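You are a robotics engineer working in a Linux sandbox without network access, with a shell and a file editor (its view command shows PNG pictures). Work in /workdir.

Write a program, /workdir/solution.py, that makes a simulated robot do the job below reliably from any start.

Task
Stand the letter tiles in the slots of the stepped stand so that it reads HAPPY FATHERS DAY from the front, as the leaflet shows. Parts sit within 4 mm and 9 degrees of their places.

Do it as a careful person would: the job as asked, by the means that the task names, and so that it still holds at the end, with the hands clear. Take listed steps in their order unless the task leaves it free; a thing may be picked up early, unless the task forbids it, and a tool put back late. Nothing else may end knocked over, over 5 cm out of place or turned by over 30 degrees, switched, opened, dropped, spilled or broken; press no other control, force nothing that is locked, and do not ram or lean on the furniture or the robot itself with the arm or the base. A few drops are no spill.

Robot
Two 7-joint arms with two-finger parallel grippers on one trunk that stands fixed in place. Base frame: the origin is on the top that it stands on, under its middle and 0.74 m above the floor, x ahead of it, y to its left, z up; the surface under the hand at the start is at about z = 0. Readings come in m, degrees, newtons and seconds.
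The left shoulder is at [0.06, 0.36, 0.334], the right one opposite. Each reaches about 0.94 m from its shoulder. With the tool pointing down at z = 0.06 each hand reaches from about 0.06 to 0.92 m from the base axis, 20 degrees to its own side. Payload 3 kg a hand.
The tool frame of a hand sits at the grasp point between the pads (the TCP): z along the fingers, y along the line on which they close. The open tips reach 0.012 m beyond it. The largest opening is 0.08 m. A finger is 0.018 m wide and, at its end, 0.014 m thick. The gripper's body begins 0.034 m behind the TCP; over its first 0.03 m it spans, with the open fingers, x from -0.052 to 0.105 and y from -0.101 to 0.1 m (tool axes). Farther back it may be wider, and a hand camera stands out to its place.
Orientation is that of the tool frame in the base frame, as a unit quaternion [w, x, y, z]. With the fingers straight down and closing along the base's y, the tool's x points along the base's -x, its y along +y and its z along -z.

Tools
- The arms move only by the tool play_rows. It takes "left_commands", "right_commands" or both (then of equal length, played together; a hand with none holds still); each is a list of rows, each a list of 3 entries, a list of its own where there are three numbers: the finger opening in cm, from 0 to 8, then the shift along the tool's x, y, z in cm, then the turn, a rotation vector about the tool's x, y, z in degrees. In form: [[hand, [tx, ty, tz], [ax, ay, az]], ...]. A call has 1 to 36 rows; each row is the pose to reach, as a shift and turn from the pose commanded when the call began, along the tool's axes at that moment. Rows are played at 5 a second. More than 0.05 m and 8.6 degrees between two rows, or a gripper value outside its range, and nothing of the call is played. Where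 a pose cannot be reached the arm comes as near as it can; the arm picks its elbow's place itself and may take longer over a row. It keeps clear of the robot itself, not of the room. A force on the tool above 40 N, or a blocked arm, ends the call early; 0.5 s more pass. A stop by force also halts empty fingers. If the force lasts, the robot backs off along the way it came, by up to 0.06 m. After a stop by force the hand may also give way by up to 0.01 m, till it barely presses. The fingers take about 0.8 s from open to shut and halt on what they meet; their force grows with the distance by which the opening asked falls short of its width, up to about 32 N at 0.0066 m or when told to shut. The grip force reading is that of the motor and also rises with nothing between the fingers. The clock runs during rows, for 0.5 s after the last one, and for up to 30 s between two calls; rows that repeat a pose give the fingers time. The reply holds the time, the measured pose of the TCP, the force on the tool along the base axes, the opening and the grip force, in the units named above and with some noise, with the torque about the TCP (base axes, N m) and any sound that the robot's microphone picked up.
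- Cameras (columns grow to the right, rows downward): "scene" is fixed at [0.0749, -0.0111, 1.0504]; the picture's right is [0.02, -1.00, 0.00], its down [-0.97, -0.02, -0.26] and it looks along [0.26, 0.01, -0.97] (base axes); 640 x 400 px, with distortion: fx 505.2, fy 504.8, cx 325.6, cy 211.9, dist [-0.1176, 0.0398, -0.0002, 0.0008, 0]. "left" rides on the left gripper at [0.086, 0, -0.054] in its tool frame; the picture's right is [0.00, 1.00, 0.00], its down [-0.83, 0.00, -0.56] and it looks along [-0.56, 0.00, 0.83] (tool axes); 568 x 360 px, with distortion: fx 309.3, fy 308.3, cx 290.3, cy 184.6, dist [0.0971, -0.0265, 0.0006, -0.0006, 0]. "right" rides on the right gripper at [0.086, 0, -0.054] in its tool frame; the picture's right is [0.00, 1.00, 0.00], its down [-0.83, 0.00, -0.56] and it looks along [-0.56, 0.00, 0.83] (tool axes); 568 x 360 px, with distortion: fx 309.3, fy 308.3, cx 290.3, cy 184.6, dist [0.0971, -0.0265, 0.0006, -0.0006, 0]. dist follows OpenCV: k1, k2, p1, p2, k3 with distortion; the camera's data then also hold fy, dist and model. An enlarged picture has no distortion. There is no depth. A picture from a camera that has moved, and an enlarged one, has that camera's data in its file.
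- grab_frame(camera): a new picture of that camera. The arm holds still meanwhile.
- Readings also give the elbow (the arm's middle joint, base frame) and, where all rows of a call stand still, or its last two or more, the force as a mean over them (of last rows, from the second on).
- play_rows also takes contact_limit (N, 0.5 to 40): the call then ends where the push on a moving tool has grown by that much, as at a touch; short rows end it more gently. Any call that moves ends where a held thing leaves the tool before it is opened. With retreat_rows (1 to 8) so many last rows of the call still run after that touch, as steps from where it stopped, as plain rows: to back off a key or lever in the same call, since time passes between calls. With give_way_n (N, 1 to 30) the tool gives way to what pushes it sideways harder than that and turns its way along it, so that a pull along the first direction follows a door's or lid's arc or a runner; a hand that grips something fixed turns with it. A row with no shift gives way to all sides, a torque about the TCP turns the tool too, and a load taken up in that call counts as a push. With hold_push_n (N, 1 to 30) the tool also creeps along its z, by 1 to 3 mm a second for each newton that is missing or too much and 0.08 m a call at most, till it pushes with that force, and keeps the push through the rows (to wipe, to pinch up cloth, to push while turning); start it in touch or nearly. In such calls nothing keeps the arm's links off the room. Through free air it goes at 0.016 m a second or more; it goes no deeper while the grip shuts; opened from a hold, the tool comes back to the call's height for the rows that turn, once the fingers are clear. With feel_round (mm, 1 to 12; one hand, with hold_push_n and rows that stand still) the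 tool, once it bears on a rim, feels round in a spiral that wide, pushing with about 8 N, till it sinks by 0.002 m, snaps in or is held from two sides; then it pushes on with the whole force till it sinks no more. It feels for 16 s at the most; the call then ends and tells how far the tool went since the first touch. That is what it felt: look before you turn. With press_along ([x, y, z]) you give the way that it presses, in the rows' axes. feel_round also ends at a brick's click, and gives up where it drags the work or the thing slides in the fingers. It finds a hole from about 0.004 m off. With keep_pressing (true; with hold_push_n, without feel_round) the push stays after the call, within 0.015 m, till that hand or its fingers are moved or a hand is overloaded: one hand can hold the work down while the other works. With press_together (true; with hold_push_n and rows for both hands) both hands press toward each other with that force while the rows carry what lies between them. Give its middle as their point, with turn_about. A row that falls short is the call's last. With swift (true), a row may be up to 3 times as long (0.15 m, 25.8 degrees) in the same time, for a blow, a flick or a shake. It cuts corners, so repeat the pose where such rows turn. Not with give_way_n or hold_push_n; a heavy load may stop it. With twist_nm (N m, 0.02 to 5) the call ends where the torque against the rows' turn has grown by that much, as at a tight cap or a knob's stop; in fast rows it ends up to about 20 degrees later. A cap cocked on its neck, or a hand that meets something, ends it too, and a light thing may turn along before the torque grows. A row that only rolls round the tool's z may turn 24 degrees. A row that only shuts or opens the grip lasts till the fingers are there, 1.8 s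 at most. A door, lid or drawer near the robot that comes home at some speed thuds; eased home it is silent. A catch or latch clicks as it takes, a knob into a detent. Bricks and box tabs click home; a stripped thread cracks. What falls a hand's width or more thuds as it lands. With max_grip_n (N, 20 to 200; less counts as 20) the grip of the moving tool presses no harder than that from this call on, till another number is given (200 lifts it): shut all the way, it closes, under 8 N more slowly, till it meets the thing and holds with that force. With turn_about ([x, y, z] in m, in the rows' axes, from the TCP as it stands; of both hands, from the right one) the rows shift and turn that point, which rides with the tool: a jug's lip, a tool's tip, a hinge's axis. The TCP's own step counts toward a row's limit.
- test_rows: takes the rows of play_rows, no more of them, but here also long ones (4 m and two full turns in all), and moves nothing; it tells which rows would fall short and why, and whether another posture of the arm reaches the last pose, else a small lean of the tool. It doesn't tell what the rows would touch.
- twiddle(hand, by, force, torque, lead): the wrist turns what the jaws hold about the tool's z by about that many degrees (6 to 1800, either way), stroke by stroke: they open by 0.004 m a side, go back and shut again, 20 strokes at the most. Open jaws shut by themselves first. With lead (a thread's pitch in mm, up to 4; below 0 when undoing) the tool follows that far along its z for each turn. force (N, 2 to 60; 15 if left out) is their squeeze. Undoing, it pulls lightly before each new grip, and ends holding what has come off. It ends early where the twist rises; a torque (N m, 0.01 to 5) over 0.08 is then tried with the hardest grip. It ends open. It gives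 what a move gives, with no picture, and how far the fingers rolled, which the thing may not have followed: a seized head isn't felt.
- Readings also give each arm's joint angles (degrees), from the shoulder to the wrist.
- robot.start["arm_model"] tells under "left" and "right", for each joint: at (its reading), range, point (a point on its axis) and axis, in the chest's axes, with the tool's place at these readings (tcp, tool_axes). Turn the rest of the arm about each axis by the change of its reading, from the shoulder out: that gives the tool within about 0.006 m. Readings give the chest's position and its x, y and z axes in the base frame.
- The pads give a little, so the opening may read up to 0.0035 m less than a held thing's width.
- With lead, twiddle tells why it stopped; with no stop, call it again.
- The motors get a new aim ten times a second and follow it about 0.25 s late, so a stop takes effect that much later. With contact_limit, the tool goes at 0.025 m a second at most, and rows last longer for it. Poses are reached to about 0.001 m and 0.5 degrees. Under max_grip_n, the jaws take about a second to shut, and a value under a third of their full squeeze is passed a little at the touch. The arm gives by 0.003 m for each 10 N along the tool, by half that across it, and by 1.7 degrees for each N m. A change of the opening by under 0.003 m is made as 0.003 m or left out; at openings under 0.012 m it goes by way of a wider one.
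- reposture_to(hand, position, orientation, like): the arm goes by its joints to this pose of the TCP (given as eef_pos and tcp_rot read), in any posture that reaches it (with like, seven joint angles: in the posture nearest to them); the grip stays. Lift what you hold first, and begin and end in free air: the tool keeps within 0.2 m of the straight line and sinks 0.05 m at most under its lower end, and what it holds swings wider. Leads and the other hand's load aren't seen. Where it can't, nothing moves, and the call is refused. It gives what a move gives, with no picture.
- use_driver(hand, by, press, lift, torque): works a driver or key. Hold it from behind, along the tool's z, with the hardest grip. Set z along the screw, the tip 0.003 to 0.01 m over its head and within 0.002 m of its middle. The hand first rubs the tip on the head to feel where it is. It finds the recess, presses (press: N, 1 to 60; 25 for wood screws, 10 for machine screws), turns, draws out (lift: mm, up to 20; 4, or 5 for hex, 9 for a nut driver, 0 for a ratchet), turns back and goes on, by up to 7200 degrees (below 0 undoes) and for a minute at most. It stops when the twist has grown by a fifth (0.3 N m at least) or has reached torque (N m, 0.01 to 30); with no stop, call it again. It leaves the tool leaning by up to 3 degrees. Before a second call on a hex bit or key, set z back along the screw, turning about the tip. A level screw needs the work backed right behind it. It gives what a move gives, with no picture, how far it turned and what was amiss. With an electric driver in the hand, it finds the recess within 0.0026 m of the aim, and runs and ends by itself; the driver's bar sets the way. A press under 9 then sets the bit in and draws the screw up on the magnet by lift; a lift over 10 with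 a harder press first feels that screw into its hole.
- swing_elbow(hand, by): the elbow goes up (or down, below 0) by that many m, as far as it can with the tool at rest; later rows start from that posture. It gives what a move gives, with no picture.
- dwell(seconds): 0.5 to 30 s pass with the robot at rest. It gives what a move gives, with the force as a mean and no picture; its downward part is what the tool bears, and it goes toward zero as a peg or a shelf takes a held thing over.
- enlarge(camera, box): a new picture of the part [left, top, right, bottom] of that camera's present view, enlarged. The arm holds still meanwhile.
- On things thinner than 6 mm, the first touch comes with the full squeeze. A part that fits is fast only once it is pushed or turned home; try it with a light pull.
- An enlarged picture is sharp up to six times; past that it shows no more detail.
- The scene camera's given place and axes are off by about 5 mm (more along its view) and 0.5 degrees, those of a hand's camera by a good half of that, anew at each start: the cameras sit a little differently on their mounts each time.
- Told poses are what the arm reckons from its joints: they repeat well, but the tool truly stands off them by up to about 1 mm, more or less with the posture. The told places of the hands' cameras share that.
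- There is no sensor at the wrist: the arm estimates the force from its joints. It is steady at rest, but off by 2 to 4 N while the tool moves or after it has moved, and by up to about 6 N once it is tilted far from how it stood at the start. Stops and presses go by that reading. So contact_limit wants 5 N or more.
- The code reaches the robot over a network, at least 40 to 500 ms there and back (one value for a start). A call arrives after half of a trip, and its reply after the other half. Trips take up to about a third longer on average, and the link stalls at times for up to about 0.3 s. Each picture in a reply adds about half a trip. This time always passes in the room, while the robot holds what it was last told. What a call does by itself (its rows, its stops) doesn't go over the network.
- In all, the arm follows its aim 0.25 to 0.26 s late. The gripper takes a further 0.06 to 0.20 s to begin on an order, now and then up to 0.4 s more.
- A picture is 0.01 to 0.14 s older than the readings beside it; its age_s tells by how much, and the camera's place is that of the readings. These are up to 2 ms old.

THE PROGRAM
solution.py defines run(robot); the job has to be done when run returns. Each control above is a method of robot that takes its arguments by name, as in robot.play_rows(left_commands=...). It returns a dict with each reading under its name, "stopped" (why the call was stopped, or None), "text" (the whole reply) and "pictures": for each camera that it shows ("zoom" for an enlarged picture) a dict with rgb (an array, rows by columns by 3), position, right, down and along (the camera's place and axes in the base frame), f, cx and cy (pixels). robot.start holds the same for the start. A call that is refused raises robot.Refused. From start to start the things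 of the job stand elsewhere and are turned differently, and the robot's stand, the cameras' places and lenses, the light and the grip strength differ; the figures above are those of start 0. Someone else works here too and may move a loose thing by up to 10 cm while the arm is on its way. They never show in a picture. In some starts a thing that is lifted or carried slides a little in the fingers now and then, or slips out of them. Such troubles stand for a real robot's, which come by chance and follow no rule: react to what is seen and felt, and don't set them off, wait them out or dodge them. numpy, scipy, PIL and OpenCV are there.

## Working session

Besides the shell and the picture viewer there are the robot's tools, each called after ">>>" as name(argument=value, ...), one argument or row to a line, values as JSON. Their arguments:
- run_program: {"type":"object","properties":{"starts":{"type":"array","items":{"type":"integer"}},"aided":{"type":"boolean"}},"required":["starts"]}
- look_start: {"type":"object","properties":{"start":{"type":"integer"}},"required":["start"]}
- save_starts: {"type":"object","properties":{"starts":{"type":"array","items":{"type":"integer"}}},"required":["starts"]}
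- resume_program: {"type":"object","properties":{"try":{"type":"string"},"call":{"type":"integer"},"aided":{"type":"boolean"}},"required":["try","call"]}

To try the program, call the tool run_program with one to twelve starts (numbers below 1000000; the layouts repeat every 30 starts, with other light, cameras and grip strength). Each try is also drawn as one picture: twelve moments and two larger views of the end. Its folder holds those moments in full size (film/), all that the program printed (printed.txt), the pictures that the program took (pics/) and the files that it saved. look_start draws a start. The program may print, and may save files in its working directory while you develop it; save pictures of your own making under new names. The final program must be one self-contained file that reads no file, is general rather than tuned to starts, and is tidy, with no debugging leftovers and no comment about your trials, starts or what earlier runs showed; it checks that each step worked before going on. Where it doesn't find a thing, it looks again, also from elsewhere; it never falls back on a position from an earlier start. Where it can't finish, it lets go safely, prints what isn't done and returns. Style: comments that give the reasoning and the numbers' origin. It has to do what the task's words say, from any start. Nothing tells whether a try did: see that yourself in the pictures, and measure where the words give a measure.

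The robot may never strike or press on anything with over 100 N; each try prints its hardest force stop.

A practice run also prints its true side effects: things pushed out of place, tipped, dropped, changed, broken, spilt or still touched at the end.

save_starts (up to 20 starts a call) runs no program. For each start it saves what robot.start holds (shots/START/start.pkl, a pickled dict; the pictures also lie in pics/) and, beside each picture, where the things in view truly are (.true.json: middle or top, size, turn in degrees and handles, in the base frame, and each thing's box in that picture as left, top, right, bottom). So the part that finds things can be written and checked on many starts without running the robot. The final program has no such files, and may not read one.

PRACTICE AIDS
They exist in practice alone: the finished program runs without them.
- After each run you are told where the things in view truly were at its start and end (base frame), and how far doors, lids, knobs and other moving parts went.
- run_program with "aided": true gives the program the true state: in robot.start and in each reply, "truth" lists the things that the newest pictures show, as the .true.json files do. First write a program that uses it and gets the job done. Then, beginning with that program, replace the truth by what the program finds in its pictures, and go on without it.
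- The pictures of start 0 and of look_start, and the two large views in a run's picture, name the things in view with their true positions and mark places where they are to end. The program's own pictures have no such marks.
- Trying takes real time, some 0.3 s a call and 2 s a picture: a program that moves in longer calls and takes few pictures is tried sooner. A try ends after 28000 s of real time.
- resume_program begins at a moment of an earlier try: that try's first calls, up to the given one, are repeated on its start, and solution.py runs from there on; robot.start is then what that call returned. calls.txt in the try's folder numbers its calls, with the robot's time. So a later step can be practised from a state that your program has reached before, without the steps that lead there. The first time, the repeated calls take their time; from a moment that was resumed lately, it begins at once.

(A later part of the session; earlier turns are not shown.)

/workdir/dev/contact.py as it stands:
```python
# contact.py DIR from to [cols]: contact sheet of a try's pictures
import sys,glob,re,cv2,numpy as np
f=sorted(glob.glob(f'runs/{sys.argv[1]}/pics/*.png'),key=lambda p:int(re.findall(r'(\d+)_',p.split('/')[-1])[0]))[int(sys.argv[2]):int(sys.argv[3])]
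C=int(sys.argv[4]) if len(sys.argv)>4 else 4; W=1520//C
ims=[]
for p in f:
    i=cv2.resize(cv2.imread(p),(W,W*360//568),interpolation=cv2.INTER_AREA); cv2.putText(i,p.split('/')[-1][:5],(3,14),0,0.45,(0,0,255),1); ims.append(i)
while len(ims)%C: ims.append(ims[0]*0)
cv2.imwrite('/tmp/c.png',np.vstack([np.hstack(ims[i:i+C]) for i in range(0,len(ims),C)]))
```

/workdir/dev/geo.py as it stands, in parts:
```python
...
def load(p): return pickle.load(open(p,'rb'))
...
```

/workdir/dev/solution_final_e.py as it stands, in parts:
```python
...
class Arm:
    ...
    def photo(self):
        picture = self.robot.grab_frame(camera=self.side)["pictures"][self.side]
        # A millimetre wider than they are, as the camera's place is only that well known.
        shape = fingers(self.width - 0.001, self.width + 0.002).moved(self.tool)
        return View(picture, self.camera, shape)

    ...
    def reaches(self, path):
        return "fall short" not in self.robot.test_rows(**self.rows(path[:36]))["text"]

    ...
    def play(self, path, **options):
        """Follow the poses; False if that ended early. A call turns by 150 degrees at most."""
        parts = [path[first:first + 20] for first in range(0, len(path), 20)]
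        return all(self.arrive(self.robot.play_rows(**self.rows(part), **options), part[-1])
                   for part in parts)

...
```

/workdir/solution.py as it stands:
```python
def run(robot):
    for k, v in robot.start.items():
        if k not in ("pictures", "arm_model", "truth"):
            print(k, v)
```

```bash
cd /workdir && cp dev/solution_final_e.py solution.py && md5sum solution.py && cat > /tmp/seq.py <<'EOF'
import sys,glob,re,json
d='/workdir/runs/'+sys.argv[1]
f=sorted(glob.glob(d+'/pics/*.json'),key=lambda p:int(re.findall(r'(\d+)_',p.split('/')[-1])[0]))
out=[]
for i,p in enumerate(f):
    j=json.load(open(p)); q=j.get('position'); out.append(f"{i}:{p.split('/')[-1][:5]}({q[0]*100:.0f},{q[1]*100:.0f},{q[2]*100:.0f})")
print(' '.join(out[int(sys.argv[2]):]))
EOF
python /tmp/seq.py 042_start306 18; echo; python /tmp/seq.py 042_start308 18; echo; python /tmp/seq.py 042_start302 18
```

```text
193ea26e47d87750120313de0a8a5446  solution.py
18:083_r(16,12,16) 19:092_r(24,-2,22) 20:095_r(24,-2,18) 21:100_r(24,-2,23) 22:115_l(34,-37,16) 23:124_l(43,-6,22) 24:127_l(43,-6,18) 25:132_l(43,-6,22) 26:140_l(26,-10,26) 27:153_r(36,-40,19) 28:161_r(30,-17,25) 29:165_r(30,-17,21) 30:169_r(30,-17,25) 31:182_l(34,-31,15) 32:190_l(31,5,20) 33:194_l(31,5,16) 34:198_l(31,5,21) 35:205_l(42,28,18) 36:212_l(34,-5,24) 37:216_l(34,-5,19) 38:221_l(34,-5,24) 39:228_l(19,-31,19) 40:235_l(21,1,25) 41:239_l(21,1,18) 42:243_l(21,1,22) 43:249_l(25,-34,16) 44:257_l(20,-7,22) 45:260_l(21,-7,15) 46:265_l(20,-7,19) 47:271_l(33,-34,16) 48:279_l(22,-15,22) 49:282_l(22,-15,15) 50:286_l(22,-15,20) 51:299_r(23,-43,21) 52:312_r(58,16,17) 53:317_r(58,16,20) 54:322_r(25,-0,55) 55:325_r(46,30,30) 56:328_r(51,4,38) 57:333_r(50,23,15) 58:337_r(48,19,15) 59:342_r(61,13,18) 60:357_l(50,21,13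) 61:369_l(46,17,10) 62:373_l(46,17,13) 63:381_l(56,26,13) 64:393_l(43,18,10) 65:397_l(43,18,13) 66:412_r(56,23,8) 67:425_r(16,-17,17) 68:429_r(16,-17,20) 69:442_l(16,-9,14) 70:450_l(42,-19,20) 71:453_l(42,-19,14) 72:457_l(42,-19,18) 73:461_l(24,-23,23) 74:475_r(25,16,16) 75:482_r(30,-10,22) 76:485_r(30,-10,15) 77:491_r(30,-10,20) 78:495_r(19,-3,23) 79:501_r(34,10,18) 80:508_r(31,-16,24) 81:511_r(32,-17,17) 82:516_r(31,-17,22) 83:529_l(33,28,20) 84:536_l(31,-13,26) 85:539_l(31,-13,19) 86:545_l(30,-13,23) 87:548_l(23,-19,22) 88:555_l(33,15,16) 89:562_l(16,-8,22) 90:566_l(16,-8,12) 91:570_l(16,-8,17) 92:583_r(19,18,19) 93:590_r(20,-15,25) 94:594_r(20,-15,15) 95:598_r(20,-15,20) 96:604_r(33,4,18) 97:616_r(57,9,14) 98:620_r(57,9,17) 99:635_l(46,6,16) 100:642_l(17,-12,23) 101:646_l(17,-12,13) 102:651_l(17,-12,18) 103:654_l(16,-6,24) 104:657_l(19,-18,24)

18:086_r(16,27,16) 19:095_r(25,7,22) 20:099_r(25,7,18) 21:103_r(25,7,22) 22:117_l(36,36,19) 23:126_l(32,2,25) 24:129_l(32,2,21) 25:134_l(32,2,25) 26:150_r(34,33,16) 27:158_r(49,4,22) 28:162_r(49,4,18) 29:166_r(49,4,23) 30:174_r(35,-6,26) 31:181_r(34,39,17) 32:189_r(42,14,23) 33:192_r(42,14,19) 34:198_r(42,14,24) 35:206_r(28,4,26) 36:219_l(25,-13,16) 37:231_l(25,0,55) 38:234_l(28,-2,33) 39:238_l(30,-16,33) 40:244_l(34,-15,18) 41:248_l(22,-21,18) 42:254_l(33,-31,18) 43:268_l(37,-26,16) 44:281_l(54,-13,12) 45:285_l(54,-14,14) 46:300_r(54,-31,8) 47:313_r(50,-27,17) 48:318_r(50,-28,20) 49:329_r(59,-26,16) 50:336_r(44,-5,22) 51:339_r(45,-5,18) 52:343_r(45,-5,22) 53:353_r(19,-16,19) 54:360_r(21,9,25) 55:364_r(21,9,18) 56:368_r(21,9,22) 57:380_l(26,-19,18) 58:388_l(25,2,24) 59:391_l(25,2,17) 60:395_l(25,2,21) 61:401_l(33,-19,16) 62:409_l(29,-5,22) 63:412_l(29,-6,15) 64:416_l(29,-6,19) 65:422_l(18,-28,18) 66:430_l(35,-11,24) 67:433_l(34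,-11,16) 68:437_l(34,-12,21) 69:444_l(34,-19,20) 70:451_l(25,0,55) 71:454_l(34,-18,33) 72:458_l(27,-29,33) 73:462_l(40,-18,21) 74:468_l(27,-21,21) 75:471_l(28,-31,21) 76:484_r(37,-31,19) 77:491_r(32,5,25) 78:494_r(32,5,18) 79:499_r(32,5,23) 80:505_r(34,24,16) 81:512_r(39,-4,22) 82:515_r(38,-4,15) 83:519_r(39,-4,19) 84:526_r(33,30,15) 85:537_r(25,-0,55) 86:540_r(32,1,33) 87:544_r(37,-11,33) 88:549_r(38,2,26) 89:552_r(32,-8,25) 90:555_r(45,-11,25) 91:567_l(38,-0,24) 92:575_l(36,-0,26) 93:578_l(36,-0,19) 94:582_l(36,-0,23) 95:594_r(33,30,16) 96:601_r(21,-2,22) 97:606_r(20,-2,12) 98:610_r(20,-2,17) 99:622_l(33,-25,16) 100:629_l(25,-8,22) 101:633_l(25,-8,12) 102:638_l(25,-8,17) 103:651_r(25,27,17) 104:658_r(23,-5,23) 105:662_r(23,-5,13) 106:667_r(23,-5,18) 107:674_r(20,0,24) 108:677_r(27,-9,24)

18:088_r(23,28,13) 19:099_r(37,-8,19) 20:102_r(37,-8,15) 21:107_r(37,-8,20) 22:125_l(34,-27,16) 23:134_l(22,6,22) 24:138_l(22,6,18) 25:143_l(22,6,22) 26:148_l(38,0,26) 27:162_r(36,-30,19) 28:172_r(39,9,25) 29:175_r(39,9,21) 30:181_r(39,9,25) 31:187_r(33,34,17) 32:196_r(21,2,23) 33:200_r(21,3,19) 34:204_r(21,2,24) 35:208_r(37,-3,26) 36:215_r(42,22,15) 37:224_r(35,16,21) 38:227_r(35,16,17) 39:232_r(35,16,21) 40:246_l(16,-21,15) 41:261_l(25,-0,55) 42:264_l(22,-10,33) 43:267_l(23,-22,33) 44:273_l(42,-6,17) 45:277_l(30,-12,16) 46:283_l(43,-22,16) 47:299_r(31,-11,15) 48:312_r(56,-36,11) 49:317_r(57,-36,14) 50:325_r(57,-37,8) 51:334_r(25,-0,55) 52:337_r(52,-21,33) 53:340_r(42,-35,32) 54:346_r(61,-28,18) 55:350_r(49,-26,15) 56:354_r(50,-39,15) 57:363_r(50,-36,13) 58:375_r(59,-33,10) 59:379_r(60,-33,13) 60:396_l(57,-20,8) 61:404_l(32,-10,25) 62:413_l(52,-10,5) 63:417_l(52,-10,8) 64:421_l(44,-8,24) 65:424_l(48,3,24) 66:432_l(52,-10,8) 67:440_l(32,-10,25) 68:443_l(32,-10,18) 69:448_l(32,-10,23)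 70:454_l(25,-24,16) 71:462_l(41,-5,22) 72:465_l(41,-5,15) 73:470_l(41,-5,20) 74:477_l(33,-24,16) 75:485_l(44,3,22) 76:488_l(44,3,15) 77:492_l(44,3,20) 78:499_l(34,-33,16) 79:507_l(31,16,22) 80:510_l(31,16,15) 81:514_l(31,16,20) 82:522_l(49,9,21) 83:535_r(33,16,20) 84:543_r(34,-0,26) 85:547_r(34,-0,19) 86:552_r(34,-0,23) 87:559_r(25,12,15) 88:567_r(38,11,21) 89:570_r(38,11,14) 90:575_r(38,11,19) 91:584_r(43,-1,23) 92:590_r(33,25,17) 93:602_r(25,-0,55) 94:606_r(29,27,33) 95:610_r(34,15,33) 96:614_r(37,33,22) 97:621_r(27,20,22) 98:624_r(40,17,22) 99:632_r(27,28,17) 100:639_r(34,1,22) 101:642_r(34,1,15) 102:647_r(34,1,19) 103:653_r(34,25,18) 104:661_r(45,-6,24) 105:666_r(45,-6,14) 106:670_r(45,-6,18) 107:677_r(17,28,18) 108:685_r(47,1,24) 109:689_r(47,2,14) 110:694_r(47,1,18) 111:709_l(25,-30,17) 112:717_l(47,-3,23) 113:721_l(47,-3,13) 114:727_l(47,-3,23) 115:731_l(47,-3,13) 116:736_l(47,-3,18) 117:744_l(44,-8,24) 118:747_l(48,3,24)
```

```bash
cd /workdir && python dev/contact.py 042_start306 51 60 3 && cp /tmp/c.png /tmp/c306.png && python dev/contact.py 042_start308 68 77 3 && cp /tmp/c.png /tmp/c308.png && python dev/contact.py 042_start302 47 59 4 && cp /tmp/c.png /tmp/c302.png; for r in "042_start306 262 290" "042_start308 385 412" "042_start302 280 300"; do set -- $r; sed -n $2,$3p runs/$1/calls.txt | tr '\n' ';' | sed 's/play_rows/P/g; s/test_rows/t/g; s/grab_frame/G/g; s/ s / /g'; echo; done
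```

```text
262 432.1 P;263 432.2 G;264 437.1 P;265 439.5 P;266 441.0 P;267 442.8 P;268 442.9 t;269 443.1 t;270 447.7 P;271 451.3 P;272 455.9 P;273 460.6 P;274 462.0 P;275 462.1 G;276 465.9 P;277 467.1 P;278 468.7 P;279 468.9 G;280 470.1 P;281 470.3 t;282 474.9 P;283 477.6 P;284 477.7 G;285 480.0 t;286 482.6 P;287 482.7 G;288 483.1 t;289 487.5 P;290 487.6 G;
385 742.3 G;386 745.0 P;387 746.3 P;388 747.8 P;389 748.0 G;390 749.0 t;391 749.3 t;392 749.5 t;393 754.2 P;394 755.2 P;395 758.1 P;396 758.3 G;397 763.4 P;398 766.7 P;399 768.2 P;400 768.5 t;401 772.2 P;402 772.5 G;403 775.0 t;404 778.9 P;405 779.1 G;406 779.5 t;407 784.3 P;408 785.2 P;409 785.4 G;410 792.2 t;411 797.0 P;412 798.7 P;
280 599.6 P;281 602.3 P;282 602.7 G;283 608.0 P;284 610.4 P;285 612.1 P;286 613.6 P;287 615.9 P;288 616.4 t;289 621.2 P;290 621.6 G;291 624.1 t;292 628.2 P;293 628.6 G;294 629.2 t;295 634.1 P;296 634.5 G;297 646.6 t;298 651.5 P;299 653.8 P;300 658.1 P;
```

View /tmp/c306.png

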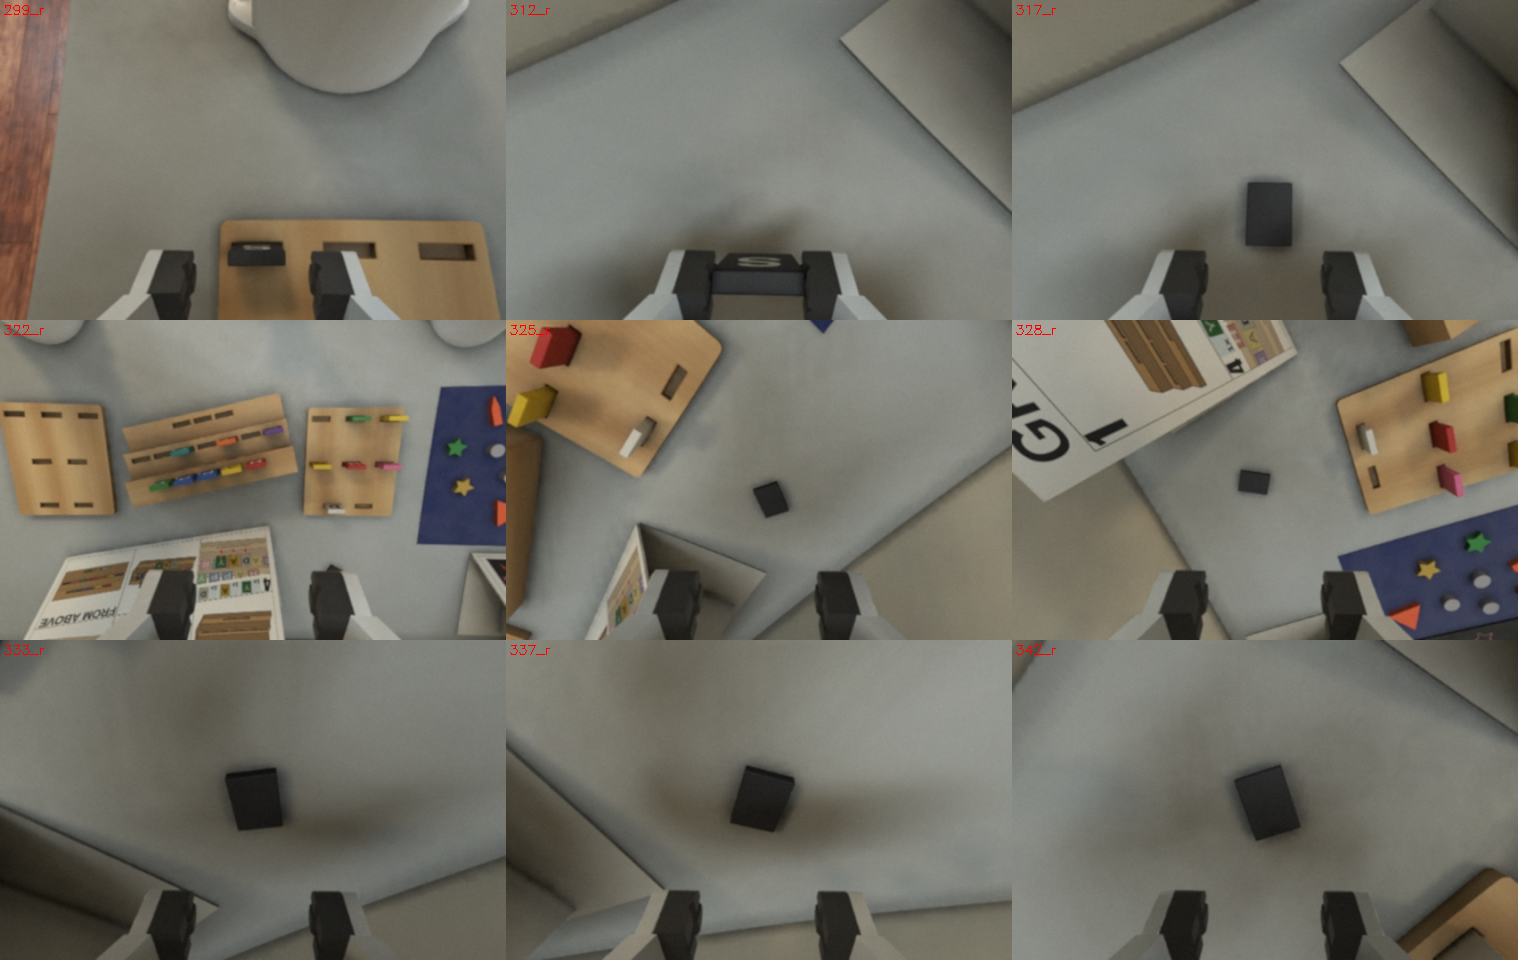

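View /tmp/c308.png

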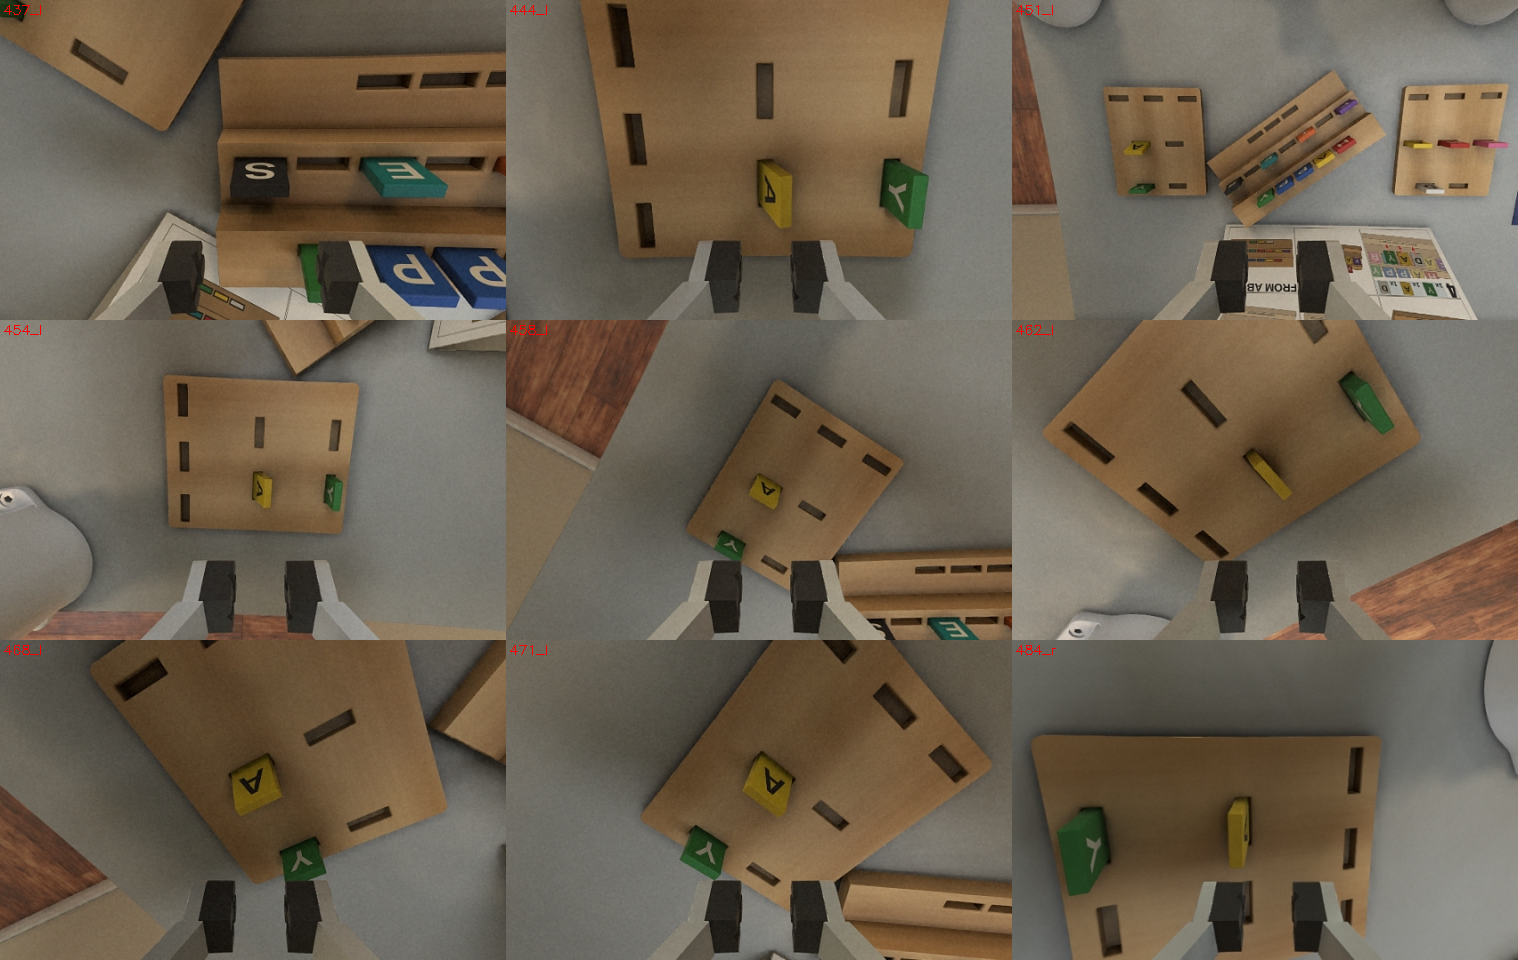

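View /tmp/c302.png

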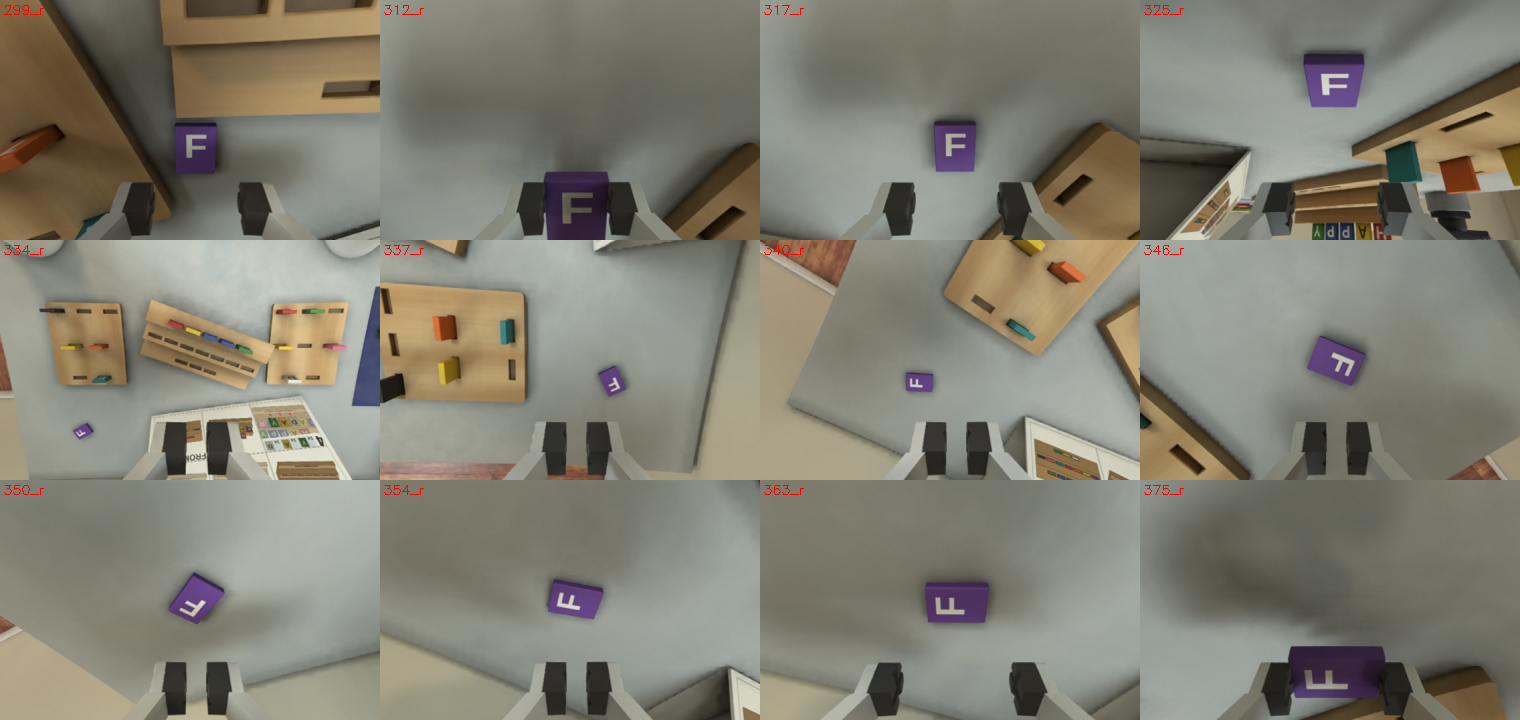

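```bash
cd /workdir && python - <<'EOF'
import ast,io,tokenize
src=open('solution.py').read()
L=src.splitlines()
a=next(i for i,l in enumerate(L) if 'finding the stand and the others' in l)+1
b=next(i for i,l in enumerate(L) if '- what is known' in l)+1
c=next(i for i,l in enumerate(L) if l.startswith('NO_WAY'))-10
d=next(i for i,l in enumerate(L) if '- the job' in l)+1
for t in tokenize.generate_tokens(io.StringIO(src).readline):
    n=t.start[0]
    if (a<=n<b or c<=n<d) and (t.type==tokenize.COMMENT or t.type==tokenize.STRING and t.string.startswith('"""')):
        print(n,' '.join(t.string.split()))
# unused top-level names / methods
tree=ast.parse(src); names=[]
for n in ast.walk(tree):
    if isinstance(n,(ast.FunctionDef,ast.ClassDef)): names.append(n.name)
for n in tree.body:
    if isinstance(n,ast.Assign):
        for t in n.targets: names+= [x.id for x in ast.walk(t) if isinstance(x,ast.Name)]
import re
print('unused:',[n for n in set(names) if len(re.findall(r'\b'+n+r'\b',src))<2])
EOF
grep -n -i "start [0-9]\|trial\|earlier run\|todo\|debug\|imwrite\|savez" solution.py
```

```text
416 # ------------------------------------------------------------- finding the stand and the others
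418 # The paints as log(red / green) and log(blue / green); then the table, and wood in light and shade.
425 """From 0 to 1, how much nearer each pixel is to that letter's paint than to other hues."""
436 """The rims of the empty slots and the edges of the steps."""
452 """The stand's pose near a guess, the share of its edges that agree, and their traces."""
455 # a slot's wall that squarely faces the eye may be as bright as the step
459 # lowered under the slots' rims, which they would hide otherwise
466 """+1 where the picture has the hue of the stand and the racks, -1 elsewhere."""
482 """The stand is where three steps of wood have dark marks at the empty slots and paint over the filled ones: anywhere before the robot, or within a centimetre or so of a guess."""
509 """The two boards: rectangles of wood, with none round them, apart from the stand."""
530 """From 0 on smooth surfaces and soft shadows to 1 at print and edges."""
536 """The leaflet is a leaning sheet full of print, with a white margin that is brighter than the table beside it. None if its edges aren't found."""
570 """Places on the table, between two values of y, with nothing but smooth grey within 2 cm."""
578 """The large smooth areas of a picture. An edge shows 4 pixels to either side of itself."""
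580 # well over the grain
583 # 5 cm square from close by
588 """Small strange things within 6 cm of a tile's pose, as strips of 3 mm: the places, 9 mm up, through which no view sees the ground. Their height is taken to be 15 mm."""
601 # ------------------------------------------------------------------------------ finding the tiles
610 """Of the four poses with the same outline, the one that is turned least from the other."""
615 """The middles of a grid of patches on the tile's face across that axis, on its + side."""
621 # The tile's edges are rounded. These points lie on the middles of the roundings.
633 """Which of the tile's edge points each eye sees. An edge between two faces is left out where one of them is seen at a grazing angle, as it would be mistaken for the outline next to it."""
642 """The edge points that an eye sees. The outline lies where its rays graze the roundings."""
655 """How bright the letter makes a tile's face at the INK_POINTS. It is drawn in plain strokes at a pixel a millimetre: 20 mm high, 18 mm wide, and 5 mm above the face's middle."""
666 """How well the brightness at the INK_POINTS that are seen shows the letter, as a correlation: 0.65 or more for the right one, and 0.2 less or worse if it is upside down. A tile's foot lies in shade, so each row of points counts only by how it differs from its own mean."""
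677 # A letter makes the logarithm of the brightness vary by 0.12 or more; grain makes far less.
682 """The likeness of a tile's front at this pose to the letter; None if the view misses it."""
691 """What one view says about where a tile of one letter is. Its image tells for each pixel how much it looks like the tile's paint, from -1 to 1."""
700 # paints the letter over
701 # Tiles that are known already, and the fingers, speak neither for nor against a pose;
702 # nor do the leaflet's paper and the letters of the others for a white tile.
712 # Black and white have no hue. They stand out by brightness from what is round them,
713 # and black reflects under a third of what the brighter parts of a picture do.
719 # Wood throws half its tint on a white face. In shade a white face is as grey as the
720 # table or darker, so grey counts as undecided, unless it is bright or hides wood.
727 """The evidence without specks, and without areas far larger than a tile. Smeared over 35 mm, a tile's own evidence comes to 0.2 at most."""
733 """An image's values at points, and whether these are in open view."""
740 """The evidence summed over the outline of a tile at each pose, and the area of that."""
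752 """Paint, edges and letter, each scaled to about 1 for a tile in full view. Paint draws a pose in from afar; the others place the black and the white tile on grounds like them."""
768 """Fit a tile roughly to the evidence and then finely to the edges. Gives its pose and a grade: the share of its edges that are found, lessened where its inside has the wrong colour. Shade and glare change colours, so they count less where the tile is expected anyway; for the white tile it is enough that they don't speak against it."""
787 """Up to `count` tiles of that letter that aren't known yet. The cells of space that have the tile's colour in the views that see them are tried in turn, the best liked first."""
809 # It may also lean on something. That is believed only if it fits clearly better.
1222 # ------------------------------------------------------------------------ choosing grips and moves
1224 # the fingers open this much wider than the tile, to take it and to let go
1225 # How far above its seat a tile may be let go. Between two neighbours there is no room for the
1226 # fingers, so the tile is held by its top 7.5 mm, set 2.5 mm into the slot and left to sink home.
1230 # the cost from a place with no way on; more than any way costs
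1234 """Tool poses in the tile's axes, with the widths gripped and costs: little contact costs more, and so does a grip in which the camera can't see the tile's letter."""
1240 # A tile that lies flat leaves the fingertips 1.2 mm over the table at the least.
1251 # square mm
1262 """For each tool pose, and the left and the right arm, what speaks against opening and closing the fingers there; inf where the hand has no room or the arm can't reach."""
1278 """For each grip and arm, the cost of putting a tile at its home pose, and where to let go."""
1281 # The camera has to see the stand, which it doesn't once it looks nearly level.
1289 """Ranks the moves that bring a tile to a slot. A move takes the tile with one grip and puts it into the slot or on the table; each costs 1 and what speaks against its two ends."""
1304 """The distance from points on the table to the nearest thing, up to 0.1 m."""
1310 """Ways to rest a tile on the roomiest spots of the table, and the cost from each of them to the slot. That is worked back from the slot, for up to four more moves."""
1323 # The higher a tile stands, the sooner it topples. One that falls may roll 0.2 m, and at
1324 # the robot's feet it is hard to get at.
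1334 """Whether a move to that place on the table gains nothing for now: the tile is there already, or no way leads on from there and the tile is no hindrance where it is."""
1343 """The cost of taking a tile at that pose with each grip and arm. The open fingers come down straight, so they have to miss the tile on that way."""
1354 """(cost, arm, grip's number, pose to put the tile in, whether that is the slot)."""
1368 """The best places on the table for a tile that is held already."""
1375 """Tool poses, drawn by chance, that rest the shut fingers on the tile's upper face, and their costs for each arm. The fingers' flat ends slide on a tile, but one finger's outer edge takes it along, so the hand is rolled by 10 degrees or more."""
1391 """For a tile that no grip can reach: ways to drag it with the fingertips, as (arm, first tool pose, last tool pose). Those that end where it can be gripped come first, then those that give it most room; chance adds enough that a vain drag isn't just repeated. The tile may rub on things by 4 mm, as it is free to turn."""
1396 # In a tight corner, only one pose in 10000 may be possible.
unused: ['__add__', 'run']
```

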